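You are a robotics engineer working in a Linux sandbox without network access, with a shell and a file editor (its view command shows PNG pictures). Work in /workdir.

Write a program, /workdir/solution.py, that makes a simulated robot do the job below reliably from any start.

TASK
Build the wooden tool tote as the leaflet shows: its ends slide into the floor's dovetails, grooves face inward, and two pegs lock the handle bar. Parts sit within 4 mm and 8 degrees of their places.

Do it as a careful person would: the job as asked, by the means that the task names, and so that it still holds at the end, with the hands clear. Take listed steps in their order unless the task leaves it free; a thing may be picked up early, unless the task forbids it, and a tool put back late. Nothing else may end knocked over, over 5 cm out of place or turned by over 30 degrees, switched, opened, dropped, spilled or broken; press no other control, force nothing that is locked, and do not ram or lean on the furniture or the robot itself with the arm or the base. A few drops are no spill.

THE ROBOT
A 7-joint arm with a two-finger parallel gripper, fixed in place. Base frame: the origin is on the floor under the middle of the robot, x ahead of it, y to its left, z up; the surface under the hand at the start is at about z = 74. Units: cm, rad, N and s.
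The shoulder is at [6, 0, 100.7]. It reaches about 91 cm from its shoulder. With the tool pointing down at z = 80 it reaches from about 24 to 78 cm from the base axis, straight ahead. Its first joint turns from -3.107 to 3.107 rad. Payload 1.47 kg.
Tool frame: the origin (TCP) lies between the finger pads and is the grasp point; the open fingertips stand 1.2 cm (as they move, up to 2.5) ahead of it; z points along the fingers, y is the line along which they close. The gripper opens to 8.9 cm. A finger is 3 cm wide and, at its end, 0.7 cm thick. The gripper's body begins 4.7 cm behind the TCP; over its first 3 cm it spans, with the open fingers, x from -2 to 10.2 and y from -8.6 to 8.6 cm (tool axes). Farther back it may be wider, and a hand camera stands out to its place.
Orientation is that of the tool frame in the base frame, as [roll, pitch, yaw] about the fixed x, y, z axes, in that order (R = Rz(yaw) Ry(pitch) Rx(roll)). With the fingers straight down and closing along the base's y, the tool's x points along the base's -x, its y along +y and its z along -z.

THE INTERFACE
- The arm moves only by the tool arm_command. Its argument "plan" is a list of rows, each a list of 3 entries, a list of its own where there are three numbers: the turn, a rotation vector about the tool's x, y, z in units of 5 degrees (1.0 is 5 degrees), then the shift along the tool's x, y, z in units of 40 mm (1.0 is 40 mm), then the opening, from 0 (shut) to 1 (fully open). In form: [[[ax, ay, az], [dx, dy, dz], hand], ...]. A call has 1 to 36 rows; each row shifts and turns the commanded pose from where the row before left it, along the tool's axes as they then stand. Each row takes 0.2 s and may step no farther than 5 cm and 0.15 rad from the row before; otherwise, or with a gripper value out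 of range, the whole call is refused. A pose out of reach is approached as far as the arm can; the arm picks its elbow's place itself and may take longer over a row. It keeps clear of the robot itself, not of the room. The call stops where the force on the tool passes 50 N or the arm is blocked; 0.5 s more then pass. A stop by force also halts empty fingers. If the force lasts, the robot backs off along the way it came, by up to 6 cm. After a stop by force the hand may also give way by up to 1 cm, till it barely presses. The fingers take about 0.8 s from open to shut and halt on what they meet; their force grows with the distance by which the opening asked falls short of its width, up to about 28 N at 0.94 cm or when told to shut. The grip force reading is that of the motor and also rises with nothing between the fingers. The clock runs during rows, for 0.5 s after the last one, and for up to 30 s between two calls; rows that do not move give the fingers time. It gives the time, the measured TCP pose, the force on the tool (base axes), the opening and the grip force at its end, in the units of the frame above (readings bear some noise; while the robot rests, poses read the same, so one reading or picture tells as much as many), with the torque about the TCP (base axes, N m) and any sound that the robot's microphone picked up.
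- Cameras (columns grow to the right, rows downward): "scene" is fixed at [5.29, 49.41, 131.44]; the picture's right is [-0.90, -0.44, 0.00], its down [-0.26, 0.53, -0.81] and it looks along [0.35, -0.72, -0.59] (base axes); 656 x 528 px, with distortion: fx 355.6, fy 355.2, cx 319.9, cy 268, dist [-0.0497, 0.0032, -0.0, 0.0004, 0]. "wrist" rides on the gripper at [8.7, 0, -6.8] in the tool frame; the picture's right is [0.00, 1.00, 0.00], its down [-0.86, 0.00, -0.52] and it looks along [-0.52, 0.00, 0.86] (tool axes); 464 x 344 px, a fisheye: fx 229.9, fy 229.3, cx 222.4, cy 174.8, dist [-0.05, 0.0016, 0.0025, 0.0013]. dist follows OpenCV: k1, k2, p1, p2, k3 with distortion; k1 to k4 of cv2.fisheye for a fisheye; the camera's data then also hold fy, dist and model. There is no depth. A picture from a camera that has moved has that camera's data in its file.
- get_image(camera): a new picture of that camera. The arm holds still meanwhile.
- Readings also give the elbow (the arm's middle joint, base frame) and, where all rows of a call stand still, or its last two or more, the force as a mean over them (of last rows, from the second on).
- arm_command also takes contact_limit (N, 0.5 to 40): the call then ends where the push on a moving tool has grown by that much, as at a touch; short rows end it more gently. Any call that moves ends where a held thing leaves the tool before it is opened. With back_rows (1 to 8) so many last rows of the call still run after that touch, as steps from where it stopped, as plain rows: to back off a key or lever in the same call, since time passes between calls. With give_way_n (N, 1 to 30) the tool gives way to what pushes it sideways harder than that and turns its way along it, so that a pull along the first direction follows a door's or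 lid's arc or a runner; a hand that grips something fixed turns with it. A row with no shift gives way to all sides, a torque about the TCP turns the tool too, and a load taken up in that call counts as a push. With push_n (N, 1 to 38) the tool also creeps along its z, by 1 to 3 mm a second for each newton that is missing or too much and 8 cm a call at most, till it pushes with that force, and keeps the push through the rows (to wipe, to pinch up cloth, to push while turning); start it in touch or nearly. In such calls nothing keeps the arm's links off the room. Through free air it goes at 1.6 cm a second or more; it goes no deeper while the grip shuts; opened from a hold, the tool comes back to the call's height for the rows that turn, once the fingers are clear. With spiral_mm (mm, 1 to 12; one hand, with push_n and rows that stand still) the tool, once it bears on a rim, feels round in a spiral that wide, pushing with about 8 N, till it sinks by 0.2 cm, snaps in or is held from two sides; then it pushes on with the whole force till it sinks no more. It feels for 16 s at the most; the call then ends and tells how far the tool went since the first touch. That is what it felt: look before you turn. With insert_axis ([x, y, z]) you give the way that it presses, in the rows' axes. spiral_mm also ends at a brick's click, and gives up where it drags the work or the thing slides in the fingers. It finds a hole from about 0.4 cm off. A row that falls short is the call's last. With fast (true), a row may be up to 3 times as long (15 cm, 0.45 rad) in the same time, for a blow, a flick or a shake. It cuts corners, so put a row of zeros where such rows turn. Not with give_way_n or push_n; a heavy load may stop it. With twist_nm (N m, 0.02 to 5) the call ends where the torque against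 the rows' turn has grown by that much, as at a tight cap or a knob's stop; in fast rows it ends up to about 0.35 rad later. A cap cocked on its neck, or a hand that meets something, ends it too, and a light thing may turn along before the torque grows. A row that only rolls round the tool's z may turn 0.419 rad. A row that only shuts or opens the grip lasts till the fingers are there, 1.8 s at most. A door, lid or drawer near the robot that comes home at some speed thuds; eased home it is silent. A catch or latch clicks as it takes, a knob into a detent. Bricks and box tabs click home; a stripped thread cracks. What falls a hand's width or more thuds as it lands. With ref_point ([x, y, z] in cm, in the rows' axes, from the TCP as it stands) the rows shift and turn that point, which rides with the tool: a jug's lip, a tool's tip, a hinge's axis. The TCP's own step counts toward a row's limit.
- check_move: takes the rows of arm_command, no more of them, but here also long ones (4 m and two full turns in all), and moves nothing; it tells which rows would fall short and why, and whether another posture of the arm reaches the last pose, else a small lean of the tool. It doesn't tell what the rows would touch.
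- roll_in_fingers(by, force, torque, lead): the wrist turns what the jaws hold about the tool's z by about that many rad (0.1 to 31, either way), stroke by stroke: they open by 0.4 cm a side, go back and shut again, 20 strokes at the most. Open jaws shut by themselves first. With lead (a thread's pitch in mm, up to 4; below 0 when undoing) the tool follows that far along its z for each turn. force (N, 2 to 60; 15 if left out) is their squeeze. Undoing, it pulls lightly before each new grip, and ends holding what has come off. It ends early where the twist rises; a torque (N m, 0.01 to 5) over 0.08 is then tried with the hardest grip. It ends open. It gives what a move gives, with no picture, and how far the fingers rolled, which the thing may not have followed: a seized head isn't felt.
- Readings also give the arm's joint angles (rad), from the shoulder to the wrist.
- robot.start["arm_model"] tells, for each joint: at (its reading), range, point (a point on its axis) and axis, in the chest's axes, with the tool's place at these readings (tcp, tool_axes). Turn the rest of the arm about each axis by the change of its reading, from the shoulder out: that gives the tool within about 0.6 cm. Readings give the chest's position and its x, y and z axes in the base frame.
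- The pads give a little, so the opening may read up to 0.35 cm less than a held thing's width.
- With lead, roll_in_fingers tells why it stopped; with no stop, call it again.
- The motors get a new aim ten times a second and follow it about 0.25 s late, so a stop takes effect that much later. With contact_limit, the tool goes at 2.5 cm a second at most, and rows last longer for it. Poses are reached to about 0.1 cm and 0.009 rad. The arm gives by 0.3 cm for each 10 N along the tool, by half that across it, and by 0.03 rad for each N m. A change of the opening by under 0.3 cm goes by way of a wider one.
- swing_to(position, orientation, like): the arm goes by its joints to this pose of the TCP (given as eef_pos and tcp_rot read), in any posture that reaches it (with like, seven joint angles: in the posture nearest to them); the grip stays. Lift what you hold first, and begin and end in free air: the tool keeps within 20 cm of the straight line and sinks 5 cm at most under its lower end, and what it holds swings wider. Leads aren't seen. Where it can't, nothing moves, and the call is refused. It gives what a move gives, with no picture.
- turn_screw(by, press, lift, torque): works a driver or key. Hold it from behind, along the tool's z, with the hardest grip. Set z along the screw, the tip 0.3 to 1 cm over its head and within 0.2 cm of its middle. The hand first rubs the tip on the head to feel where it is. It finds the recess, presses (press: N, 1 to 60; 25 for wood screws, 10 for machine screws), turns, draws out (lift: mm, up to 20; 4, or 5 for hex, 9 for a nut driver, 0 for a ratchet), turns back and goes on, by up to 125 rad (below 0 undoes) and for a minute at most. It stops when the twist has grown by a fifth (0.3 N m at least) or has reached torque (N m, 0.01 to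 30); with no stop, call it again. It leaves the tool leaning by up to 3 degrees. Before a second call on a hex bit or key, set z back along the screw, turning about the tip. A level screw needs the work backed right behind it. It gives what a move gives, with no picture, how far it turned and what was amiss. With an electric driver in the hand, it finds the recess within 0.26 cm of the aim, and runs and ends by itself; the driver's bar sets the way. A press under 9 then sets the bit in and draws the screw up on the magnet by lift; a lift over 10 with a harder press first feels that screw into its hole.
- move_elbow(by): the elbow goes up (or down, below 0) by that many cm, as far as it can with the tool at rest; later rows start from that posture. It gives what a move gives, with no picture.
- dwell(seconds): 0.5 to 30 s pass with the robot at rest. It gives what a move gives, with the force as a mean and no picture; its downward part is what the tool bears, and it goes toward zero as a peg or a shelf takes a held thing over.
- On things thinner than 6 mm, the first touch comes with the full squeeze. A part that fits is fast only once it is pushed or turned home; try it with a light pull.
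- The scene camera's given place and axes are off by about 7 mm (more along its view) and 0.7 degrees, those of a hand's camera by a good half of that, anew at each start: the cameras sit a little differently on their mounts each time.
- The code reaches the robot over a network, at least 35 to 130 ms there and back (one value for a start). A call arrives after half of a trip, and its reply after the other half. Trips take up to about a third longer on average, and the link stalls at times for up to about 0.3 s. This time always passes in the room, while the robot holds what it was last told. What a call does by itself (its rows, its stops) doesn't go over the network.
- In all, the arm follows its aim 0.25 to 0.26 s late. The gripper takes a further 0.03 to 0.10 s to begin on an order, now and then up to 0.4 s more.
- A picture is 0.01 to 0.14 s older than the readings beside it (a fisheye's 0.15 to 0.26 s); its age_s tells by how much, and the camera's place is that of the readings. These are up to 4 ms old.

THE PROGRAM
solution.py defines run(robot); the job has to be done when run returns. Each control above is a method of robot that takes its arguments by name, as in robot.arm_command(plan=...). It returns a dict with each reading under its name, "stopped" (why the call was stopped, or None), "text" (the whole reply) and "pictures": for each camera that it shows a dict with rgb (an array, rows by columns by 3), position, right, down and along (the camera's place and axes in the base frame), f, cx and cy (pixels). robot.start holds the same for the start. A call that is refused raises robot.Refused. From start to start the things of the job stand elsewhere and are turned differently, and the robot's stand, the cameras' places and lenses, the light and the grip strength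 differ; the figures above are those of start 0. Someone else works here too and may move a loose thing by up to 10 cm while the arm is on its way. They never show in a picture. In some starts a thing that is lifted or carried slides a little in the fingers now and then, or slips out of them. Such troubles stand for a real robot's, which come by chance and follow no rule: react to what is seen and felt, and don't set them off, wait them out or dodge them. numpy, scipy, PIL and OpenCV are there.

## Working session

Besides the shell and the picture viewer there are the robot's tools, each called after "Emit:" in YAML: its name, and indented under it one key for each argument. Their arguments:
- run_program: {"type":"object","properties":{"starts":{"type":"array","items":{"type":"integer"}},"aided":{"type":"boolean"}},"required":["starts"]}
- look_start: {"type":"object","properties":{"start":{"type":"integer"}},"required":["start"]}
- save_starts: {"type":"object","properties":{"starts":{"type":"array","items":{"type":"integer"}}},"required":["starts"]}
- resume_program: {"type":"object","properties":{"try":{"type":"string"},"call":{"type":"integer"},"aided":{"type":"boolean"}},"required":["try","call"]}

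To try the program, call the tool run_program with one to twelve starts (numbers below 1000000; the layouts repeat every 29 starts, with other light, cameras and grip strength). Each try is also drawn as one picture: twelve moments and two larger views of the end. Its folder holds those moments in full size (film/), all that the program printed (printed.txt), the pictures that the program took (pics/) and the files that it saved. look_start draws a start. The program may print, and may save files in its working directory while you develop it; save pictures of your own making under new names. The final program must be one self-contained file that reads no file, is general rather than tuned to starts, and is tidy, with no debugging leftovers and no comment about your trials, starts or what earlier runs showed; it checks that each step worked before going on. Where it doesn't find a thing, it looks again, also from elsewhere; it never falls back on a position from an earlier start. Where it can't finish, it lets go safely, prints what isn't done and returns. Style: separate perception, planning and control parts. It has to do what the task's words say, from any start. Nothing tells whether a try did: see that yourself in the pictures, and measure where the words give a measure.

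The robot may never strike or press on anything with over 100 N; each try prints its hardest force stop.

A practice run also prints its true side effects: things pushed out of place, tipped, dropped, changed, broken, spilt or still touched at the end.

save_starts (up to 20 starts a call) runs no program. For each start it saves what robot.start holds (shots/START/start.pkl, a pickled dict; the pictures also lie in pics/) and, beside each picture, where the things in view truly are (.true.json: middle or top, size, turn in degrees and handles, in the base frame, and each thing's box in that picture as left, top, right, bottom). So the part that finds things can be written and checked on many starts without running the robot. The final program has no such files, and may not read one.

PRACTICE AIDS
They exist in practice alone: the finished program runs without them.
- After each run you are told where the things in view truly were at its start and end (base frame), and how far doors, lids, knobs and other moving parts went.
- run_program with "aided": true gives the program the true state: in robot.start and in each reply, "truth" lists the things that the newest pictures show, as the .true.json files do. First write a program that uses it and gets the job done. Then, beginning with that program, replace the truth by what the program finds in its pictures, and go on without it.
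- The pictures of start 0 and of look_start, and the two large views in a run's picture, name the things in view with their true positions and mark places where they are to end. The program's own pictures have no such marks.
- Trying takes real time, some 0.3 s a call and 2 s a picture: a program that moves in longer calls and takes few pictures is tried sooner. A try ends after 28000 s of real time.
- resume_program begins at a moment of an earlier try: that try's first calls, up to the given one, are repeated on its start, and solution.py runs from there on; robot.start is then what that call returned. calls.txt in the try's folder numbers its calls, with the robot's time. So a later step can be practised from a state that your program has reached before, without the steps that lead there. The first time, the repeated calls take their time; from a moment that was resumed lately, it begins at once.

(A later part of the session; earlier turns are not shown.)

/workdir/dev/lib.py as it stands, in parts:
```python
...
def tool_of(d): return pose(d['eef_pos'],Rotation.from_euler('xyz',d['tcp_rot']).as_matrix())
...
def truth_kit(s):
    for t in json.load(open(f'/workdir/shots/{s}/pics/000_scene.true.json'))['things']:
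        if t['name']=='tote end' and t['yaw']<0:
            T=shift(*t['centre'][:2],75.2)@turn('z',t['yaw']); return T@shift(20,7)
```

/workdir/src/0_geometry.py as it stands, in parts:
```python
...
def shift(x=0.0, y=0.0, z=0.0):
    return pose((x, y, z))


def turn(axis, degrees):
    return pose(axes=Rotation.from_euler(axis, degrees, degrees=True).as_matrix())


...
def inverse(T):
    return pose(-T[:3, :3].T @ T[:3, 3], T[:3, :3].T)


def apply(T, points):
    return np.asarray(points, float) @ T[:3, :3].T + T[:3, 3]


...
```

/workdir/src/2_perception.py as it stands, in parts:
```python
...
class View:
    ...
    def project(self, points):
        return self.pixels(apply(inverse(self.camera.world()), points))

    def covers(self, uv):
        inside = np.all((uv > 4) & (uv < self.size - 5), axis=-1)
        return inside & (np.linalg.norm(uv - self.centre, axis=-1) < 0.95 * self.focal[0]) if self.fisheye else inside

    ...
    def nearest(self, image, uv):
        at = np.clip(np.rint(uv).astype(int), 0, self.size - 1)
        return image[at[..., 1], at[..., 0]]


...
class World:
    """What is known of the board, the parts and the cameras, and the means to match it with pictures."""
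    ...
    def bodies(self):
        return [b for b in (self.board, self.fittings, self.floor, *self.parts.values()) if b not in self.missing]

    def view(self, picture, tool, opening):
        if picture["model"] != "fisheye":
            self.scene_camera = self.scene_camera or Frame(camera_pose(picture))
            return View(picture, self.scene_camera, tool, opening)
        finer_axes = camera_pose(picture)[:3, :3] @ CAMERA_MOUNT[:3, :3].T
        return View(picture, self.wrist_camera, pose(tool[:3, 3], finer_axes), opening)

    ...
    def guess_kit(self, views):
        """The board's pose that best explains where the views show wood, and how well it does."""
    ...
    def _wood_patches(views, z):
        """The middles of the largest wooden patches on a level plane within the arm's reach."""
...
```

```bash
cd /workdir && cat src/2_perception.py dev/lib.py dev/t_coarse.py dev/base.py dev/layouts.txt
```

```text
# ======================================================================================
# Perception
# ======================================================================================

class Frame:
    """A pose given in a parent frame, and the shape that stands there, if any."""

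    def __init__(self, T, parent=None, shape=None, name=""):
        self.T, self.parent, self.shape, self.name = T, parent, shape, name

    def chain(self):
        return (self.parent.chain() if self.parent else []) + [self]

    def world(self):
        return self.parent.world() @ self.T if self.parent else self.T

    def attach(self, parent):
        self.T, self.parent = inverse(parent.world()) @ self.world(), parent


def camera_pose(picture):
    U, _, V = np.linalg.svd(np.array([picture["right"], picture["down"], picture["along"]]).T)
    return pose(picture["position"], U @ V)


class View:
    """One picture, with the frame of its camera and the hand as it then stood."""

    def __init__(self, picture, camera, tool, opening):
        self.camera, self.tool, self.hand = camera, tool, hand_solid(opening)
        self.focal = np.array([picture["f"], picture["fy"]])
        self.centre = np.array([picture["cx"], picture["cy"]])
        self.dist = np.array(picture["dist"], float)
        self.fisheye = picture["model"] == "fisheye"
        self.rgb = picture["rgb"].astype(np.float32)
        self.tone = 16 * np.sqrt(self.rgb + 4)
        self.size = np.array(self.rgb.shape[1::-1])
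        self.woodness = self._woodness()

    def _woodness(self):
        """From 0 for grey, blue or green to 1 for the colours of wood."""
        red, green, blue = cv2.split(np.log(cv2.GaussianBlur(self.rgb, (0, 0), 0.8) + 6))
        warm, rosy = red - blue, red - green
        grey = (np.abs(warm) < 0.3) & (green > 3.6) & (green < 5.4)
        warm, rosy = warm - np.median(warm[grey]), rosy - np.median(rosy[grey])
        return np.clip((warm - 0.12) / 0.15, 0, 1) * np.clip(rosy / 0.06, 0, 1)

    def pixels(self, q):
        """Projects points given in the camera's frame."""
        k, r = self.dist, np.hypot(q[..., 0], q[..., 1]) + 1e-9
        if self.fisheye:
            t = np.minimum(np.arctan2(r, q[..., 2]), 1.5)
            bent = t * np.polyval([k[3], k[2], k[1], k[0], 1], t * t)
            return q[..., :2] * (bent / r)[..., None] * self.focal + self.centre
        z = np.maximum(q[..., 2], 0.5 * r)
        x, y = q[..., 0] / z, q[..., 1] / z
        r2 = x * x + y * y
        gain = np.polyval([k[4], k[1], k[0], 1], r2)
        return np.stack([x * gain + 2 * k[2] * x * y + k[3] * (r2 + 2 * x * x),
                         y * gain + 2 * k[3] * x * y + k[2] * (r2 + 2 * y * y)], -1) * self.focal + self.centre

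    def project(self, points):
        return self.pixels(apply(inverse(self.camera.world()), points))

    def covers(self, uv):
        inside = np.all((uv > 4) & (uv < self.size - 5), axis=-1)
        return inside & (np.linalg.norm(uv - self.centre, axis=-1) < 0.95 * self.focal[0]) if self.fisheye else inside

    def sample(self, image, uv):
        """The image at pixel positions, given as an array of rows, columns and 2."""
        return cv2.remap(image, uv.astype(np.float32), None, cv2.INTER_CUBIC, borderMode=cv2.BORDER_REPLICATE)

    def nearest(self, image, uv):
        at = np.clip(np.rint(uv).astype(int), 0, self.size - 1)
        return image[at[..., 1], at[..., 0]]


class Edges:
    """The edge points of one body that a view should show, and where it does show them."""

    def __init__(self, view, body, index):
        self.view, self.body = view, body
        self.points = body.shape.points[index]
        T = body.world()
        self.uv = view.project(apply(T, self.points))
        step = view.project(apply(T, self.points + body.shape.steps[index])) - self.uv
        self.along = unit(step)
        self.normal = self.along[:, ::-1] * (1, -1)
        self.weight = np.minimum(np.linalg.norm(step, axis=1) / 5, 1)
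        self.seen = self.uv
        self.found = np.zeros(len(index), bool)

    def search(self, reach):
        """Finds the strongest step in colour across each edge, within so many pixels."""
        s = np.arange(-reach - 1, reach + 1.01, 0.5)
        line = self.uv[:, None] + s[:, None] * self.normal[:, None]
        profile = sum(self.view.sample(self.view.tone, line + o * self.along[:, None]) for o in (-1.3, 0, 1.3)) / 3
        change = profile[:, 2:] - profile[:, :-2]
        grey = change.mean(2, keepdims=True)
        g = np.linalg.norm(grey + 2 * (change - grey), axis=2)
        peaks = g[:, 1:-1] * (g[:, 1:-1] >= np.maximum(g[:, 2:], g[:, :-2]))
        i = (np.sqrt(peaks) * np.exp(-0.5 * (s[2:-2] / reach) ** 2)).argmax(1)
        rows = np.arange(len(g))
        a, b, c = g[rows, i], g[rows, i + 1], g[rows, i + 2]
        offset = s[i + 2] + np.clip(0.25 * (a - c) / np.minimum(a - 2 * b + c, -1e-6), -0.5, 0.5)
        self.seen = self.uv + offset[:, None] * self.normal
        self.found = peaks[rows, i] > 5
        self.strength = np.minimum(peaks[rows, i] / 15, 1)

    def misses(self):
        return ((self.view.project(apply(self.body.world(), self.points)) - self.seen) * self.normal).sum(1)

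    def slopes(self, frame):
        """How the misses change with a small motion of the frame, in its own axes."""
        sign = (frame in self.body.chain()) - (frame in self.view.camera.chain())
        if not sign:
            return None
        F = frame.world()
        p = apply(self.body.world(), self.points)
        ahead = self.view.project(p[None] + 1e-3 * F[:3, :3].T[:, None]) - self.view.project(p)
        g = 1e3 * (ahead * self.normal).sum(2).T
        return sign * np.c_[g, np.cross(apply(inverse(F), p), g)]


class World:
    """What is known of the board, the parts and the cameras, and the means to match it with pictures."""

    def __init__(self):
        self.kit = Frame(shift(z=TABLE_Z + BOARD_THICKNESS))
        self.tool = Frame(pose())
        self.wrist_camera = Frame(CAMERA_MOUNT, self.tool)
        self.scene_camera = None
        self.board = Frame(pose(), self.kit, BOARD, "board")
        self.fittings = Frame(pose(), self.kit, FITTINGS, "fittings")
        self.floor = Frame(pose(), self.kit, FLOOR, "floor")
        self.parts = {name: Frame(T, self.kit, shape, name) for name, (shape, T) in RACKS.items()}
        self.missing = set()

    def bodies(self):
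        return [b for b in (self.board, self.fittings, self.floor, *self.parts.values()) if b not in self.missing]

    def view(self, picture, tool, opening):
        if picture["model"] != "fisheye":
            self.scene_camera = self.scene_camera or Frame(camera_pose(picture))
            return View(picture, self.scene_camera, tool, opening)
        finer_axes = camera_pose(picture)[:3, :3] @ CAMERA_MOUNT[:3, :3].T
        return View(picture, self.wrist_camera, pose(tool[:3, 3], finer_axes), opening)

    def in_sight(self, view, points, blockers):
        """Which points, given in the base frame, the view shows."""
        self.tool.T = view.tool
        eye = view.camera.world()[:3, 3]
        index = np.flatnonzero(view.covers(view.project(points)))
        for solid, T, grow in [(view.hand, view.tool, 0.12)] + [(b.shape, b.world(), -0.015) for b in blockers]:
            back = inverse(T)
            index = index[~solid.hides(apply(back, points[index]), apply(back, eye), grow)]
        return index

    def edges(self, view, bodies, reach):
        """Looks for the bodies' edges near where they should be."""
        self.tool.T = view.tool
        result = []
        for body in bodies:
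            index = self.in_sight(view, apply(body.world(), body.shape.points), self.bodies())
            if len(index):
                result.append(Edges(view, body, index))
                result[-1].search(reach)
        if result and reach <= 3:
            self._mute_crowded(result)
        return result

    @staticmethod
    def _mute_crowded(edges):
        """Edges that run side by side within a few pixels blur into one."""
        uv, normal = np.vstack([e.uv for e in edges]), np.vstack([e.normal for e in edges])
        i, j = cKDTree(uv).query_pairs(4.0, output_type="ndarray").T
        apart = np.abs(((uv[i] - uv[j]) * normal[i]).sum(1))
        close = (apart > 0.4) & (apart < 2.5) & (np.abs((normal[i] * normal[j]).sum(1)) > 0.9)
        scale = np.ones(len(uv))
        scale[np.r_[i[close], j[close]]] = 0.1
        for e, part in zip(edges, np.split(scale, np.cumsum([len(e.uv) for e in edges])[:-1])):
            e.weight = e.weight * part

    def fit(self, views, free, bodies=None, reaches=(6, 3, 2), expected=None):
        """Moves the free frames till the bodies' edges lie on those in the views.

        free gives each frame's uncertainty about its expected pose: three shifts and three turns in
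        its own axes. Returns, for each body in sight, the share of its edges that the views confirm.
        """
        frames = list(free)
        prior = [(expected or {}).get(f, f.T) for f in frames]
        stiffness = 1 / np.concatenate([free[f] for f in frames]) ** 2
        for reach in reaches:
            matches = [e for view in views for e in self.edges(view, bodies or self.bodies(), reach)]
            rows = [self._equations(e, frames) for e in matches]
            if not rows:
                return {}
            J, miss, weight = (np.concatenate(column) for column in zip(*rows))
            away = np.concatenate([to_vector(inverse(T) @ f.T) for T, f in zip(prior, frames)])
            step = np.zeros(len(away))
            for softness in np.geomspace(reach / 2, reach / 5, 8):
                w = weight / (1 + ((miss + J @ step) / softness) ** 2) / 0.6 ** 2
                step = -np.linalg.solve((J.T * w) @ J + np.diag(stiffness), (J.T * w) @ miss + stiffness * away)
            for f, change in zip(frames, step.reshape(-1, 6)):
                f.T = f.T @ from_vector(change)
        return self._support(matches)

    def _equations(self, edges, frames):
        self.tool.T = edges.view.tool
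        slopes = [edges.slopes(f) for f in frames]
        J = np.hstack([np.zeros((len(edges.uv), 6)) if s is None else s for s in slopes])
        return J, edges.misses(), edges.weight * edges.found * edges.strength

    def _support(self, matches):
        totals = {}
        for e in matches:
            self.tool.T = e.view.tool
            good = e.found & (np.abs(e.misses()) < 1.0)
            totals[e.body] = totals.get(e.body, 0) + np.array([e.weight @ good, e.weight.sum()])
        return {body: good / (total + 2) for body, (good, total) in totals.items()}

    def guess_kit(self, views):
        """The board's pose that best explains where the views show wood, and how well it does."""
        grid = np.stack(np.meshgrid(np.arange(-38, 39, 1.0), np.arange(-14, 15, 1.0), np.arange(0.5, 14, 1.2)), -1)
        grid = grid.reshape(-1, 3)
        wooden = [b for b in self.bodies() if b is not self.board and b.shape is not BAR]
        distance = np.min([b.shape.distance(apply(inverse(b.T), grid)) for b in wooden], axis=0)
        wood, bare = grid[distance < 0.05][::3], grid[(distance > 1.5) & (grid[:, 2] < 1)][::3]
        z = self.kit.T[2, 3]

        def scores(xy, angle):
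            total = 0
            for view in views:
                for points, sign in ((wood, 1), (bare, -1)):
                    uv = view.project(apply(shift(z=z) @ turn("z", angle), points) + np.c_[xy, 0 * xy[:, 0]][:, None])
                    total = total + sign * ((view.nearest(view.woodness, uv) - 0.3) * view.covers(uv)).mean(1)
            return total

        def best(centre, span, step, angles):
            offsets = np.arange(-span, span + 1e-6, step)
            xy = centre + np.array(list(itertools.product(offsets, offsets)))
            table = np.array([scores(xy, a) for a in angles])
            a, i = np.unravel_index(table.argmax(), table.shape)
            return table[a, i], xy[i], angles[a]

        seeds = [best(centre, 6, 3, np.arange(0, 360, 9)) for centre in self._wood_patches(views, z + FLOOR_TOP)]
        if not seeds:
            return 0.0, self.kit.T
        score, xy, angle = max(seeds, key=lambda seed: seed[0])
        score, xy, angle = best(xy, 3, 1, angle + np.arange(-8, 9, 2))
        score, xy, angle = best(xy, 1, 0.25, angle + np.arange(-2, 2.1, 0.5))
        return score / len(views), shift(*xy, z) @ turn("z", angle)

    @staticmethod
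    def _wood_patches(views, z):
        """The middles of the largest wooden patches on a level plane within the arm's reach."""
        axis = np.arange(-90.0, 91.0)
        plane = np.stack([*np.meshgrid(axis, axis, indexing="ij"), np.full((len(axis),) * 2, z)], -1)
        maps = [v.nearest(v.woodness, uv) * v.covers(uv) for v in views for uv in [v.project(plane)]]
        amount = ndimage.gaussian_filter(np.max(maps, axis=0), 5)
        peaks = np.argwhere((amount == ndimage.maximum_filter(amount, 11)) & (amount > 0.25))
        return [axis[p] for p in sorted(peaks, key=lambda p: -amount[tuple(p)])[:8]]


import glob,pickle,time,json
exec(''.join(open(f).read() for f in sorted(glob.glob('/workdir/src/[0-9]*.py'))))
from geo import sheet
np.set_printoptions(linewidth=200,suppress=True,precision=3)
def tool_of(d): return pose(d['eef_pos'],Rotation.from_euler('xyz',d['tcp_rot']).as_matrix())
def overlay(w,view,sc=2,bodies=None,label='',hand=False,crop=None):
    im=cv2.resize(view.rgb[...,::-1].astype(np.uint8),None,fx=sc,fy=sc,interpolation=cv2.INTER_CUBIC)
    for e in w.edges(view,bodies or w.bodies(),2):
        good=e.found&(abs(e.misses())<1)
        for p,g in zip(e.uv,good):
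            cv2.circle(im,tuple(int(round(c)) for c in (p+.5)*sc-.5),1 if sc>1.6 else 0,(0,255,0) if g else (0,0,255),-1)
    if hand:
        s=Shape(view.hand.pieces)
        for p in view.project(apply(view.tool,s.points)): cv2.circle(im,tuple(int(round(c)) for c in (p+.5)*sc-.5),0,(255,255,0),-1)
    if crop: im=im[int(crop[2]*sc):int(crop[3]*sc),int(crop[0]*sc):int(crop[1]*sc)].copy()
    cv2.putText(im,label,(10,25),0,.7,(255,0,255),2)
    return im
def truth_kit(s):
    for t in json.load(open(f'/workdir/shots/{s}/pics/000_scene.true.json'))['things']:
        if t['name']=='tote end' and t['yaw']<0:
            T=shift(*t['centre'][:2],75.2)@turn('z',t['yaw']); return T@shift(20,7)
from lib import *
for s in range(29):
    d=pickle.load(open(f'../shots/{s}/start.pkl','rb')); w=World()
    v=w.view(d['pictures']['scene'],tool_of(d),d['width']); t0=time.time()
    sc,T=w.guess_kit([v]); print(s,round(sc,2),to_vector(inverse(truth_kit(s))@T)[[0,1,5]],round(time.time()-t0,1))
import numpy as np, cv2, pickle, time
from scipy.spatial.transform import Rotation as Rot

def pose_of(r):
    return np.array(r['eef_pos'],float), Rot.from_euler('xyz', r['tcp_rot']).as_matrix()

def down(yaw):
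    """tool down, tool x along heading yaw"""
    c,s=np.cos(yaw),np.sin(yaw)
< truncated lines 300-493 >
...   27.0   -6.2   3.6 yaw -180.0 [22.9, 1.0, 7.2] 0
START 14 floor [35.0, 42.1, 76.1] -45.0 [75.2, 77.0] shoulder in kit [  9.3 -50.3] eef [25.85, 28.07, 100.44] [3.142, 0.0, 3.142] chest [0.01, -0.01, 100.7] scene [ 39.97  49.78 147.14] [0.944, -0.45, 0.009, 2.365, 0.005, 1.229, -2.19]
    oak handle bar     0.0   11.7   2.2 yaw    0.0 [30.6, 2.0, 2.0] 0
    oak peg           25.0    5.9   2.9 yaw    0.0 [1.2, 2.4, 5.0] 0
    oak peg           31.0    6.0   2.9 yaw    0.0 [1.2, 2.4, 5.0] 0
    tote board         0.0    0.0   0.6 yaw    0.0 [78.0, 30.0, 3.6] 0
    tote divider     -33.4   -7.0   2.8 yaw    0.0 [0.8, 10.9, 5.7] 0
    tote divider     -22.5    8.5   2.8 yaw    0.0 [0.8, 10.9, 5.7] 0
    tote divider     -30.0    8.5   2.8 yaw    0.0 [0.8, 10.9, 5.7] 0
    tote end         -20.0   -7.0   7.2 yaw    0.0 [1.2, 13.8, 14.5] 0
    tote end         -26.8   -7.0   7.2 yaw -180.0 [1.2, 13.8, 14.5] 0
    tote side         27.1  -12.5   3.6 yaw    0.0 [22.9, 1.0, 7.2] 0
    tote side         27.0   -6.4   3.6 yaw -180.0 [22.9, 1.0, 7.2] 0
START 15 floor [49.5, 15.0, 76.1] -90.0 [75.2, 77.0] shoulder in kit [ 15.  -43.5] eef [45.87, -6.23, 102.71] [3.141, 0.0, -3.139] chest [0.0, -0.01, 100.71] scene [  5.47  64.76 147.3 ] [-1.646, -0.817, 1.08, 2.077, 0.698, 1.539, 2.375]
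    oak handle bar     0.0   11.8   2.2 yaw    0.0 [30.6, 2.0, 2.0] 0
    oak peg           25.0    6.0   2.9 yaw    0.0 [1.2, 2.4, 5.0] 0
    oak peg           31.0    6.0   2.9 yaw    0.0 [1.2, 2.4, 5.0] 0
    tote board         0.0    0.0   0.6 yaw    0.0 [78.0, 30.0, 3.6] 0
    tote divider     -33.5   -7.0   2.8 yaw    0.0 [0.8, 10.9, 5.7] 0
    tote divider     -22.5    8.5   2.8 yaw    0.0 [0.8, 10.9, 5.7] 0
    tote divider     -30.0    8.5   2.8 yaw    0.0 [0.8, 10.9, 5.7] 0
    tote end         -20.0   -7.0   7.2 yaw    0.0 [1.2, 13.8, 14.5] 0
    tote end         -26.8   -7.0   7.2 yaw -180.0 [1.2, 13.8, 14.5] 0
    tote leaflet       1.6   30.6  12.1 yaw    2.0 [42.0, 19.3, 26.5] 0
    tote side         27.0  -12.5   3.6 yaw    0.0 [22.9, 1.0, 7.2] 0
    tote side         27.0   -6.3   3.6 yaw -180.0 [22.9, 1.0, 7.2] 0
START 16 floor [44.5, 5.0, 76.1] -90.0 [75.2, 77.0] shoulder in kit [  5.  -38.5] eef [39.6, 35.35, 103.8] [3.141, 0.0, 3.141] chest [0.01, -0.0, 100.7] scene [  5.44  49.63 131.34] [0.81, 0.028, 0.0, 1.803, 0.0, 1.309, -2.332]
    oak handle bar    10.6   14.8   1.0 yaw -180.0 [30.6, 2.0, 2.0] 0
    oak peg           25.0    6.0   2.9 yaw    0.0 [1.2, 2.4, 5.0] 0
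    oak peg           31.0    6.0   2.9 yaw    0.0 [1.2, 2.4, 5.0] 0
    tote board         0.0    0.0   0.6 yaw    0.0 [78.0, 30.0, 3.6] 0
    tote divider     -33.5   -7.0   2.8 yaw    0.0 [0.8, 10.9, 5.7] 0
    tote divider     -22.5    8.5   2.8 yaw    0.0 [0.8, 10.9, 5.7] 0
    tote divider     -30.0    8.5   2.8 yaw    0.0 [0.8, 10.9, 5.7] 0
    tote end         -20.0   -7.0   7.2 yaw    0.0 [1.2, 13.8, 14.5] 0
    tote end         -26.8   -7.0   7.2 yaw -180.0 [1.2, 13.8, 14.5] 0
    tote side         27.0  -12.5   3.6 yaw    0.0 [22.9, 1.0, 7.2] 0
    tote side         27.0   -6.3   3.6 yaw -180.0 [22.9, 1.0, 7.2] 0
START 17 floor [27.9, 49.1, 76.1] -45.0 [75.2, 77.0] shoulder in kit [ 19.2 -50.2] eef [-6.14, 39.22, 103.59] [3.142, 0.0, 3.142] chest [0.02, 0.01, 100.69] scene [ 39.78  64.68 147.21] [1.848, -0.23, 0.021, 2.086, 0.005, 1.286, -1.274]
    oak handle bar     0.0   11.9   2.2 yaw    0.0 [30.6, 2.0, 2.0] 0
    oak peg           25.0    6.1   2.9 yaw    0.0 [1.2, 2.4, 5.0] 0
    oak peg           31.0    6.1   2.9 yaw    0.0 [1.2, 2.4, 5.0] 0
    tote divider     -33.5   -6.9   2.8 yaw    0.0 [0.8, 10.9, 5.7] 0
    tote divider     -22.6    8.6   2.8 yaw    0.0 [0.8, 10.9, 5.7] 0
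    tote divider     -30.1    8.6   2.8 yaw    0.0 [0.8, 10.9, 5.7] 0
    tote end         -20.0   -7.0   7.2 yaw    0.0 [1.2, 13.8, 14.5] 0
    tote end         -26.8   -7.0   7.2 yaw -180.0 [1.2, 13.8, 14.5] 0
    tote side         27.0  -12.4   3.6 yaw    0.0 [22.9, 1.0, 7.2] 0
    tote side         27.0   -6.2   3.6 yaw -180.0 [22.9, 1.0, 7.2] 0
START 18 floor [38.5, 31.5, 76.1] -45.0 [75.2, 77.0] shoulder in kit [ -0.7 -45.3] eef [44.6, 29.39, 99.84] [3.142, 0.0, 3.141] chest [0.0, -0.01, 100.7] scene [  5.31  64.6  131.29] [0.571, 0.031, 0.08, 1.913, -0.003, 1.197, -2.489]
    oak handle bar     0.1   11.8   2.2 yaw    0.0 [30.6, 2.0, 2.0] 0
    oak peg           25.1    6.0   2.9 yaw    0.0 [1.2, 2.4, 5.0] 0
    oak peg           31.0    6.0   2.9 yaw    0.0 [1.2, 2.4, 5.0] 0
    tote board         0.0    0.0   0.6 yaw    0.0 [78.0, 30.0, 3.6] 0
    tote divider     -33.4   -7.0   2.8 yaw    0.0 [0.8, 10.9, 5.7] 0
    tote divider     -22.5    8.5   2.8 yaw    0.0 [0.8, 10.9, 5.7] 0
    tote divider     -30.0    8.5   2.8 yaw    0.0 [0.8, 10.9, 5.7] 0
    tote end         -20.0   -7.0   7.2 yaw    0.0 [1.2, 13.8, 14.5] 0
    tote end         -26.8   -7.0   7.2 yaw -180.0 [1.2, 13.8, 14.5] 0
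    tote leaflet       8.1   28.3  12.1 yaw    2.0 [42.0, 19.3, 26.5] 0
    tote side         27.1  -12.5   3.6 yaw    0.0 [22.9, 1.0, 7.2] 0
    tote side         27.1   -6.3   3.6 yaw -180.0 [22.9, 1.0, 7.2] 0
START 19 floor [38.5, 38.5, 76.1] -45.0 [75.2, 77.0] shoulder in kit [  4.2 -50.2] eef [27.51, 42.9, 106.76] [-3.141, 0.0, 3.141] chest [0.0, 0.0, 100.7] scene [ 39.96  64.74 147.15] [1.101, 0.002, 0.005, 1.749, 0.0, 1.389, -2.035]
    oak handle bar    17.4   14.7   1.0 yaw   -1.0 [30.6, 2.0, 2.0] 0
    oak peg           25.0    6.1   2.9 yaw    0.0 [1.2, 2.4, 5.0] 0
    oak peg           31.0    6.1   2.9 yaw    0.0 [1.2, 2.4, 5.0] 0
    tote board         0.0    0.0   0.6 yaw    0.0 [78.0, 30.0, 3.6] 0
    tote divider     -33.5   -6.9   2.8 yaw    0.0 [0.8, 10.9, 5.7] 0
    tote divider     -22.6    8.6   2.8 yaw    0.0 [0.8, 10.9, 5.7] 0
    tote divider     -30.1    8.6   2.8 yaw    0.0 [0.8, 10.9, 5.7] 0
    tote end         -20.0   -7.0   7.2 yaw    0.0 [1.2, 13.8, 14.5] 0
    tote end         -26.8   -7.0   7.2 yaw -180.0 [1.2, 13.8, 14.5] 0
    tote leaflet       1.8   30.9  12.1 yaw    0.0 [42.0, 19.3, 26.5] 0
    tote side         27.0  -12.4   3.6 yaw    0.0 [22.9, 1.0, 7.2] 0
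    tote side         27.0   -6.2   3.6 yaw -180.0 [22.9, 1.0, 7.2] 0
START 20 floor [45.6, 38.5, 76.1] -45.0 [75.2, 77.0] shoulder in kit [ -0.8 -55.2] eef [14.09, 35.59, 102.98] [-3.141, 0.0, -3.141] chest [0.01, -0.01, 100.71] scene [ 39.93  50.01 147.11] [1.356, -0.386, -0.007, 2.241, -0.003, 1.286, -1.792]
    oak handle bar    -0.9  -12.5   1.0 yaw   11.0 [30.6, 2.0, 2.0] 0
    oak peg           25.0    6.0   2.9 yaw    0.0 [1.2, 2.4, 5.0] 0
    oak peg           31.0    6.1   2.9 yaw    0.0 [1.2, 2.4, 5.0] 0
    tote board         0.0    0.0   0.6 yaw    0.0 [78.0, 30.0, 3.6] 0
    tote divider     -33.5   -6.9   2.8 yaw    0.0 [0.8, 10.9, 5.7] 0
    tote divider     -22.6    8.6   2.8 yaw    0.0 [0.8, 10.9, 5.7] 0
    tote divider     -30.1    8.6   2.8 yaw    0.0 [0.8, 10.9, 5.7] 0
    tote end         -20.0   -7.0   7.2 yaw    0.0 [1.2, 13.8, 14.5] 0
    tote end         -26.8   -7.0   7.2 yaw -180.0 [1.2, 13.8, 14.5] 0
    tote side         27.0  -12.4   3.6 yaw    0.0 [22.9, 1.0, 7.2] 0
    tote side         26.9   -6.3   3.6 yaw -180.0 [22.9, 1.0, 7.2] 0
START 21 floor [31.5, 45.6, 76.1] -45.0 [75.2, 77.0] shoulder in kit [ 14.2 -50.3] eef [42.72, 32.04, 101.1] [-3.142, 0.0, 3.142] chest [-0.02, -0.02, 100.7] scene [  5.36  64.92 147.2 ] [0.668, 0.035, 0.049, 1.874, -0.002, 1.234, -2.423]
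    oak handle bar    -0.1   11.8   2.2 yaw    0.0 [30.6, 2.0, 2.0] 0
    oak peg           25.0    6.0   2.9 yaw    0.0 [1.2, 2.4, 5.0] 0
    oak peg           31.0    5.9   2.9 yaw    0.0 [1.2, 2.4, 5.0] 0
    tote board         0.0    0.0   0.6 yaw    0.0 [78.0, 30.0, 3.6] 0
    tote divider     -33.5   -7.1   2.8 yaw    0.0 [0.8, 10.9, 5.7] 0
    tote divider     -22.5    8.5   2.8 yaw    0.0 [0.8, 10.9, 5.7] 0
    tote divider     -30.0    8.5   2.8 yaw    0.0 [0.8, 10.9, 5.7] 0
    tote end         -20.0   -7.0   7.2 yaw    0.0 [1.2, 13.8, 14.5] 0
    tote end         -26.8   -7.0   7.2 yaw -180.0 [1.2, 13.8, 14.5] 0
    tote leaflet      -5.4   30.8  12.1 yaw    3.0 [42.0, 19.3, 26.5] 0
    tote side         26.9  -12.5   3.6 yaw    0.0 [22.9, 1.0, 7.2] 0
    tote side         26.9   -6.3   3.6 yaw -180.0 [22.9, 1.0, 7.2] 0
START 22 floor [35.0, 35.0, 76.1] -45.0 [75.2, 77.0] shoulder in kit [  4.2 -45.3] eef [15.62, 39.01, 105.64] [-3.142, 0.0, -3.141] chest [0.02, 0.01, 100.69] scene [ 40.01  49.88 147.11] [1.323, -0.264, 0.005, 2.058, 0.002, 1.347, -1.813]
    oak handle bar     0.0   11.7   2.2 yaw    0.0 [30.6, 2.0, 2.0] 0
    oak peg           25.0    6.0   2.9 yaw    0.0 [1.2, 2.4, 5.0] 0
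    oak peg           31.0    6.0   2.9 yaw    0.0 [1.2, 2.4, 5.0] 0
    tote board         0.0    0.0   0.6 yaw    0.0 [78.0, 30.0, 3.6] 0
    tote divider     -33.4   -7.0   2.8 yaw    0.0 [0.8, 10.9, 5.7] 0
    tote divider     -22.5    8.5   2.8 yaw    0.0 [0.8, 10.9, 5.7] 0
    tote divider     -30.0    8.5   2.8 yaw    0.0 [0.8, 10.9, 5.7] 0
    tote end         -20.0   -7.0   7.2 yaw    0.0 [1.2, 13.8, 14.5] 0
    tote end         -26.8   -7.0   7.2 yaw -180.0 [1.2, 13.8, 14.5] 0
    tote side         27.0  -12.4   3.6 yaw    0.0 [22.9, 1.0, 7.2] 0
    tote side         26.9   -6.3   3.6 yaw -180.0 [22.9, 1.0, 7.2] 0
START 23 nofloor [7.3, 35.46, 108.95] [('tote end', [19.4, 47.7, 82.4], -45.0), ('tote side', [48.8, 10.6, 78.8], -45.0), ('oak peg', [60.5, 25.1, 78.1], -45.0), ('tote end', [14.6, 52.5, 82.4], 135.0), ('tote side', [53.2, 15.0, 78.8], 135.0), ('oak peg', [64.7, 20.9, 78.1], -45.0), ('tote divider', [9.9, 57.3, 78.0], -45.0), ('tote divider', [28.6, 60.5, 78.0], -45.0), ('tote divider', [23.3, 65.8, 78.0], -45.0), ('oak handle bar', [46.9, 46.9, 77.4], -45.0)]
START 24 floor [42.1, 35.0, 76.1] -45.0 [75.2, 77.0] shoulder in kit [ -0.8 -50.3] eef [26.04, 34.75, 104.2] [-3.142, 0.0, 3.141] chest [-0.01, -0.0, 100.71] scene [ 39.99  49.84 131.12] [1.054, -0.264, -0.007, 2.1, -0.002, 1.306, -2.093]
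    oak handle bar     0.0   11.7   2.2 yaw    0.0 [30.6, 2.0, 2.0] 0
    oak peg           25.0    6.0   2.9 yaw    0.0 [1.2, 2.4, 5.0] 0
    oak peg           31.0    5.9   2.9 yaw    0.0 [1.2, 2.4, 5.0] 0
    tote board         0.0    0.0   0.6 yaw    0.0 [78.0, 30.0, 3.6] 0
    tote divider     -33.5   -7.1   2.8 yaw    0.0 [0.8, 10.9, 5.7] 0
    tote divider     -22.5    8.5   2.8 yaw    0.0 [0.8, 10.9, 5.7] 0
    tote divider     -30.0    8.5   2.8 yaw    0.0 [0.8, 10.9, 5.7] 0
    tote end         -20.0   -7.0   7.2 yaw    0.0 [1.2, 13.8, 14.5] 0
    tote end         -26.8   -7.0   7.2 yaw -180.0 [1.2, 13.8, 14.5] 0
    tote side         26.9  -12.5   3.6 yaw    0.0 [22.9, 1.0, 7.2] 0
    tote side         26.9   -6.3   3.6 yaw -180.0 [22.9, 1.0, 7.2] 0
START 25 floor [42.1, 35.0, 76.1] -45.0 [75.2, 77.0] shoulder in kit [ -0.8 -50.3] eef [45.09, 28.64, 100.05] [-3.142, 0.0, 3.141] chest [-0.01, -0.01, 100.7] scene [ 39.9   64.6  131.22] [0.553, 0.03, 0.08, 1.909, -0.002, 1.203, -2.506]
    oak handle bar     0.0   11.7   2.2 yaw    0.0 [30.6, 2.0, 2.0] 0
    oak peg           25.0    6.0   2.9 yaw    0.0 [1.2, 2.4, 5.0] 0
    oak peg           31.0    5.9   2.9 yaw    0.0 [1.2, 2.4, 5.0] 0
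    tote board         0.0    0.0   0.6 yaw    0.0 [78.0, 30.0, 3.6] 0
    tote divider     -33.5   -7.1   2.8 yaw    0.0 [0.8, 10.9, 5.7] 0
    tote divider     -22.5    8.5   2.8 yaw    0.0 [0.8, 10.9, 5.7] 0
    tote divider     -30.0    8.5   2.8 yaw    0.0 [0.8, 10.9, 5.7] 0
    tote end         -20.0   -7.0   7.2 yaw    0.0 [1.2, 13.8, 14.5] 0
    tote end         -26.8   -7.0   7.2 yaw -180.0 [1.2, 13.8, 14.5] 0
    tote leaflet       1.1   30.3  12.1 yaw   -6.0 [42.0, 19.3, 26.5] 0
    tote side         26.9  -12.5   3.6 yaw    0.0 [22.9, 1.0, 7.2] 0
    tote side         26.9   -6.3   3.6 yaw -180.0 [22.9, 1.0, 7.2] 0
START 26 floor [44.5, 0.0, 76.1] -90.0 [75.2, 77.0] shoulder in kit [ -0.  -38.5] eef [36.57, 13.95, 108.62] [-3.141, 0.0, 3.142] chest [-0.0, 0.0, 100.72] scene [  5.46  64.55 131.42] [1.196, -0.593, -0.55, 2.142, -0.297, 1.524, -2.403]
    oak handle bar     0.0   11.8   2.2 yaw    0.0 [30.6, 2.0, 2.0] 0
    oak peg           25.0    6.0   2.9 yaw    0.0 [1.2, 2.4, 5.0] 0
    oak peg           31.0    6.0   2.9 yaw    0.0 [1.2, 2.4, 5.0] 0
    tote board         0.0    0.0   0.6 yaw    0.0 [78.0, 30.0, 3.6] 0
    tote divider     -33.5   -7.0   2.8 yaw    0.0 [0.8, 10.9, 5.7] 0
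    tote divider     -22.5    8.5   2.8 yaw    0.0 [0.8, 10.9, 5.7] 0
    tote divider     -30.0    8.5   2.8 yaw    0.0 [0.8, 10.9, 5.7] 0
    tote end         -20.0   -7.0   7.2 yaw    0.0 [1.2, 13.8, 14.5] 0
    tote end         -26.8   -7.0   7.2 yaw -180.0 [1.2, 13.8, 14.5] 0
    tote leaflet      -6.2   27.4  12.1 yaw    2.0 [42.0, 19.3, 26.5] 0
    tote side         27.0  -12.5   3.6 yaw    0.0 [22.9, 1.0, 7.2] 0
    tote side         27.0   -6.3   3.6 yaw -180.0 [22.9, 1.0, 7.2] 0
START 27 floor [38.5, 38.5, 76.1] -45.0 [75.2, 77.0] shoulder in kit [  4.2 -50.2] eef [26.47, 27.07, 106.12] [3.141, 0.0, -3.142] chest [-0.0, 0.02, 100.7] scene [  5.46  64.89 147.26] [0.913, -0.475, 0.009, 2.222, 0.003, 1.396, -2.222]
    oak handle bar     0.0   11.9   2.2 yaw    0.0 [30.6, 2.0, 2.0] 0
    oak peg           25.0    6.1   2.9 yaw    0.0 [1.2, 2.4, 5.0] 0
    oak peg           31.0    6.1   2.9 yaw    0.0 [1.2, 2.4, 5.0] 0
    tote board         0.0    0.0   0.6 yaw    0.0 [78.0, 30.0, 3.6] 0
    tote divider     -33.5   -6.9   2.8 yaw    0.0 [0.8, 10.9, 5.7] 0
    tote divider     -22.6    8.6   2.8 yaw    0.0 [0.8, 10.9, 5.7] 0
    tote divider     -30.1    8.6   2.8 yaw    0.0 [0.8, 10.9, 5.7] 0
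    tote end         -20.0   -7.0   7.2 yaw    0.0 [1.2, 13.8, 14.5] 0
    tote end         -26.8   -7.0   7.2 yaw -180.0 [1.2, 13.8, 14.5] 0
    tote side         27.0  -12.4   3.6 yaw    0.0 [22.9, 1.0, 7.2] 0
    tote side         27.0   -6.2   3.6 yaw -180.0 [22.9, 1.0, 7.2] 0
START 28 floor [38.5, 38.5, 76.1] -45.0 [75.2, 77.0] shoulder in kit [  4.2 -50.2] eef [11.18, 39.11, 99.71] [3.141, 0.0, -3.142] chest [-0.0, -0.02, 100.7] scene [ 39.91  49.81 131.14] [1.435, -0.271, 0.005, 2.234, 0.002, 1.178, -1.703]
    oak handle bar     0.0   11.9   2.2 yaw    0.0 [30.6, 2.0, 2.0] 0
    oak peg           25.0    6.1   2.9 yaw    0.0 [1.2, 2.4, 5.0] 0
    oak peg           31.0    6.1   2.9 yaw    0.0 [1.2, 2.4, 5.0] 0
    tote board         0.0    0.0   0.6 yaw    0.0 [78.0, 30.0, 3.6] 0
    tote divider     -33.5   -6.9   2.8 yaw    0.0 [0.8, 10.9, 5.7] 0
    tote divider     -22.6    8.6   2.8 yaw    0.0 [0.8, 10.9, 5.7] 0
    tote divider     -30.1    8.6   2.8 yaw    0.0 [0.8, 10.9, 5.7] 0
    tote end         -20.0   -7.0   7.2 yaw    0.0 [1.2, 13.8, 14.5] 0
    tote end         -26.8   -7.0   7.2 yaw -180.0 [1.2, 13.8, 14.5] 0
    tote side         27.0  -12.4   3.6 yaw    0.0 [22.9, 1.0, 7.2] 0
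    tote side         27.0   -6.2   3.6 yaw -180.0 [22.9, 1.0, 7.2] 0
```

View /workdir/start0/pics/000_scene.png

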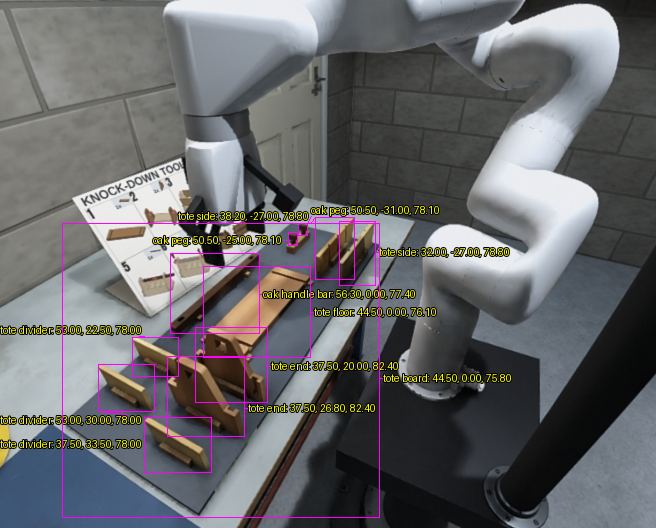

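```bash
cd /workdir && cat dev/base.py dev/exp1.py dev/t_coarse.py; sed -n 1,30p dev/geo.py; cat runs/009_start0/calls.txt | head -20
```

```text
import numpy as np, cv2, pickle, time
from scipy.spatial.transform import Rotation as Rot

def pose_of(r):
    return np.array(r['eef_pos'],float), Rot.from_euler('xyz', r['tcp_rot']).as_matrix()

def down(yaw):
    """tool down, tool x along heading yaw"""
    c,s=np.cos(yaw),np.sin(yaw)
    return np.array([[c,s,0],[s,-c,0],[0,0,-1.]])

class Arm:
    def __init__(s, robot):
        s.robot=robot; s.r=robot.start; s.p,s.R=pose_of(s.r); s.hand=1.0
    def rows(s,way,step=4.0,turn=0.13,hand=None):
        rows=[];p,R=s.p,s.R
        h=s.hand if hand is None else hand
        for q,Q in way:
            q=np.array(q,float); Q=R if Q is None else Q
            rv=Rot.from_matrix(R.T@Q).as_rotvec()
            n=int(max(1,np.ceil(np.linalg.norm(q-p)/step),np.ceil(np.linalg.norm(rv)/turn)))
            d=(q-p)/n
            for i in range(n):
                rows.append([list(rv/n/np.radians(5)),list(R.T@d/4),h])
                R=R@Rot.from_rotvec(rv/n).as_matrix()
            p=q
        return rows,p,R
    def go(s,way,step=4.0,turn=0.13,hand=None,**kw):
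        rows,p,R=s.rows(way,step,turn,hand)
        if hand is not None: s.hand=hand
        for i in range(0,len(rows),36):
            s.r=s.robot.arm_command(plan=rows[i:i+36],**kw)
            if s.r['stopped']: break
        if s.r['stopped']: s.p,s.R=pose_of(s.r)
        else: s.p,s.R=p,R
        s.mp,s.mR=pose_of(s.r)
        return s.r
    def swing(s,p,R,like):
        s.r=s.robot.swing_to(position=list(map(float,p)),orientation=list(Rot.from_matrix(R).as_euler('xyz')),like=like)
        s.p,s.R=np.array(p,float),R; s.mp,s.mR=pose_of(s.r)
    def err(s):
        return np.round(s.mp-s.p,2),np.round(Rot.from_matrix(s.mR@s.R.T).as_rotvec()*1000,0)

class Kin:
    def __init__(s,start):
        m=start['arm_model']; s.at=np.array(m['at']); s.pt=np.array(m['point']); s.ax=np.array(m['axis']); s.ax/=np.linalg.norm(s.ax,axis=1)[:,None]
        s.tcp=np.array(m['tcp']); s.T=np.array(m['tool_axes']).T; s.chest=np.array(start['chest position'])
    def fk(s,q):
        R=np.eye(3); t=np.zeros(3)
        for i in range(7):
            Q=Rot.from_rotvec(s.ax[i]*(q[i]-s.at[i])).as_matrix()
            t=t+R@(s.pt[i]-Q@s.pt[i]); R=R@Q
        return R@s.tcp+t+s.chest, R@s.T
def run(robot):
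    a=Arm(robot); log={}
    def rec(k):
        a.mp,a.mR=pose_of(a.r)
        log.setdefault(k,[]).append(np.r_[a.p,a.mp,Rot.from_matrix(a.mR@a.R.T).as_rotvec(),a.r['joint angles'],a.r['t']])
    a.swing([42,5,106],down(0),[0.1,-0.4,0,2.1,0,1.3,0.1])
    c=np.array([44.5,-8,90.])
    a.go([(c,None)]); 
    for i in range(6): a.r=robot.dwell(seconds=1.0); rec('dwell')
    for ax in range(3):
        e=np.eye(3)[ax]
        for d in [1]*12+[-1]*12:
            a.go([(a.p+0.03*d*e,None)]); rec('ax%d'%ax)
    rng=np.random.default_rng(0)
    for i in range(10):
        q=c+rng.uniform(-3,3,3)
        a.go([(q,None)]); rec('plain')
        a.r=robot.dwell(seconds=1.0); rec('plain_dwell')
        way=[]
        for k in range(8):
            g=(-0.7)**k
            way.append((q+g*np.array([.3,.3,.3]),Rot.from_rotvec(g*np.array([.01,.01,.01])).as_matrix()@down(0)))
        a.go(way+[(q,down(0))]*2); rec('dither')
        a.go([(q+[0,0,0.5],None)]); a.go([(q,None)],step=0.05); rec('slow')
    pickle.dump(log,open('log.pkl','wb'))
from lib import *
for s in range(29):
    d=pickle.load(open(f'../shots/{s}/start.pkl','rb')); w=World()
    v=w.view(d['pictures']['scene'],tool_of(d),d['width']); t0=time.time()
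    sc,T=w.guess_kit([v]); print(s,round(sc,2),to_vector(inverse(truth_kit(s))@T)[[0,1,5]],round(time.time()-t0,1))
import numpy as np, cv2, pickle
from scipy.spatial.transform import Rotation as Rot
from scipy.spatial import ConvexHull, cKDTree
from scipy import ndimage

def pose(p=(0,0,0),R=None,yaw=None):
    T=np.eye(4); T[:3,3]=p
    if R is not None: T[:3,:3]=R
    if yaw is not None: T[:3,:3]=Rot.from_euler('z',yaw).as_matrix()
    return T
def twist(x): return pose(x[:3],Rot.from_rotvec(x[3:]).as_matrix())
def apply(T,p): return np.asarray(p)@T[:3,:3].T+T[:3,3]
inv=np.linalg.inv

class View:
    def __init__(s,pic):
        s.rgb=pic['rgb']; s.f=np.array([pic['f'],pic['fy']]); s.c=np.array([pic['cx'],pic['cy']]); s.k=np.array(pic['dist'],float); s.fish=pic['model']=='fisheye'
        U,_,V=np.linalg.svd(np.array([pic['right'],pic['down'],pic['along']]).T)
        s.T0=pose(pic['position'],U@V); s.T=s.T0.copy()
    def pix(s,q):
        r=np.hypot(q[...,0],q[...,1])+1e-9
        if s.fish:
            t=np.arctan2(r,q[...,2]); t=np.minimum(t,1.5); t2=t*t
            d=t*(1+t2*(s.k[0]+t2*(s.k[1]+t2*(s.k[2]+t2*s.k[3]))))
            return q[...,:2]*(d/r)[...,None]*s.f+s.c
        z=np.maximum(q[...,2],0.5*r); x,y=q[...,0]/z,q[...,1]/z; r2=x*x+y*y; g=1+r2*(s.k[0]+r2*(s.k[1]+r2*s.k[4]))
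        return np.stack([x*g+2*s.k[2]*x*y+s.k[3]*(r2+2*x*x),y*g+s.k[2]*(r2+2*y*y)+2*s.k[3]*x*y],-1)*s.f+s.c
    def project(s,p): return s.pix(apply(inv(s.T),p))

def rectify(view,K,o,ax,ay,xr,yr,res=0.02):
1 3.8 s swing_to
2 5.5 s arm_command
3 7.1 s dwell
4 8.6 s dwell
5 10.2 s dwell
6 11.7 s dwell
7 13.3 s dwell
8 14.8 s dwell
9 15.6 s arm_command
10 16.3 s arm_command
11 17.1 s arm_command
12 17.9 s arm_command
13 18.6 s arm_command
14 19.4 s arm_command
15 20.2 s arm_command
16 20.9 s arm_command
17 21.7 s arm_command
18 22.5 s arm_command
19 23.2 s arm_command
20 24.0 s arm_command
```

```bash
cd /workdir/dev && cat > t_w.py <<'E'
from lib import *
print(CAMERA_MOUNT)
ims=[]
for s in [0,16,18,26]:
    d=pickle.load(open(f'../shots/{s}/start.pkl','rb')); w=World()
    v=w.view(d['pictures']['scene'],tool_of(d),d['width'])
    print(s,w._wood_patches([v],77),truth_kit(s)[:2,3])
    ims.append(v.rgb[...,::-1].astype(np.uint8)); ims.append(cv2.cvtColor((v.woodness*255).astype(np.uint8),cv2.COLOR_GRAY2BGR))
cv2.imwrite('sheet.png',np.vstack([np.hstack(ims[:4]),np.hstack(ims[4:])]))
E
python3 t_w.py
```

```text
[[ 0.    -0.856 -0.517  8.66 ]
 [ 1.     0.     0.     0.   ]
 [ 0.    -0.517  0.856 -6.76 ]
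 [ 0.     0.     0.     1.   ]]
0 [array([41., 20.]), array([ 36., -27.]), array([68., -2.]), array([ 69., -21.])] [44.5  0. ]
16 [array([43., 23.]), array([70., 59.]), array([ 36., -21.]), array([69., -6.])] [44.5  5. ]
18 [array([22., 40.]), array([-16., -43.]), array([52.,  5.]), array([90., 35.]), array([70., 35.])] [38.492 31.508]
26 [array([40., 18.]), array([ 36., -31.]), array([67., 55.]), array([68., -6.])] [44.5  0. ]
```

```bash
cd /workdir && python3 - <<'E'
import re
s=open('src/2_perception.py').read()
i=s.index("    def guess_kit(self, views):")
s=s[:i]+'''    def guess_kit(self, views):
        """The board's pose that best explains where the views show wood, and how well it does."""
        heights, z = np.arange(0.6, 14, 1.8), self.kit.T[2, 3]

        def lattice(reach):
            axis = np.arange(-reach, reach + 1.0)
            return np.stack(np.meshgrid(heights, axis, axis, indexing="ij")[::-1], -1)

        cells = lattice(42)
        wooden = [b for b in self.bodies() if b is not self.board and b.shape is not BAR]
        distance = np.min([b.shape.distance(apply(inverse(b.T), cells)) for b in wooden], axis=0)
        wood = distance < 0.3
        bare = (distance > 1.5) & (BOARD.distance(cells) < 1)
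        pattern = (wood / wood.sum() - bare / bare.sum()).astype(np.float32)

        room, evidence = lattice(120) + (0, 0, z), 0
        for view in views:
            self.tool.T = view.tool
            uv = view.project(room)
            evidence = evidence + (view.nearest(view.woodness, uv) - 0.3) * view.covers(uv) / len(views)
        evidence = evidence.astype(np.float32)

        def best_at(angle):
            M = cv2.getRotationMatrix2D((42, 42), -float(angle), 1)
            score = sum(cv2.matchTemplate(e, cv2.warpAffine(p, M, p.shape), cv2.TM_CCORR)
                        for e, p in zip(evidence, pattern))
            y, x = np.unravel_index(score.argmax(), score.shape)
            return score[y, x], x - 78.0, y - 78.0, angle

        rough = max(best_at(angle) for angle in range(0, 360, 5))[3]
        score, x, y, angle = max(best_at(angle) for angle in rough + np.arange(-4, 4.1, 0.5))
        return score, shift(x, y, z) @ turn("z", angle)
'''
open('src/2_perception.py','w').write(s)
E
cd dev && python3 t_coarse.py
```

```text
0 0.8 [-1.  -0.5 -0. ] 0.5
1 0.81 [-0.767 -0.777  0.009] 0.5
2 0.84 [ 0.011  0.707 -0.   ] 0.5
3 0.85 [ 0.   0.5 -0. ] 0.5
4 0.85 [ 0.789 -0.777 -0.   ] 0.6
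5 0.85 [ 0.011  0.    -0.009] 0.6
6 0.84 [-1.   1.5 -0. ] 0.6
7 0.82 [ 0.011 -0.707 -0.   ] 0.5
8 0.83 [ 0.   0.5 -0. ] 0.6
9 0.84 [ 0.082 -0.07  -0.017] 0.5
10 0.85 [-0.696  0.566 -0.   ] 0.5
11 0.83 [ 0.153  0.    -0.009] 0.5
12 0.81 [ 0.153  0.    -0.026] 0.5
13 0.83 [ 0.718  0.    -0.017] 0.5
14 0.82 [ 0.789 -0.777  0.017] 0.5
15 0.81 [ 0.   1.5 -0. ] 0.5
16 0.78 [ 0.   0.5 -0. ] 0.5
17 0.83 [-0.555  0.707 -0.   ] 0.5
18 0.78 [ 1.425  0.707 -0.   ] 0.5
19 0.86 [ 0.718  0.    -0.   ] 0.5
20 0.82 [ 0.648 -0.07   0.017] 0.5
21 0.81 [-0.625 -0.07  -0.009] 0.5
22 0.84 [ 0.011 -1.414 -0.   ] 0.5
23 0.87 [ 0.011 -0.707 -0.   ] 0.5
24 0.81 [-0.767 -0.777 -0.017] 0.5
25 0.78 [-0.767  0.637 -0.009] 0.5
26 0.78 [ 2.  -0.5 -0. ] 0.5
27 0.76 [ 0.011  0.707 -0.009] 0.5
28 0.83 [ 0.011 -0.707  0.009] 0.5
```

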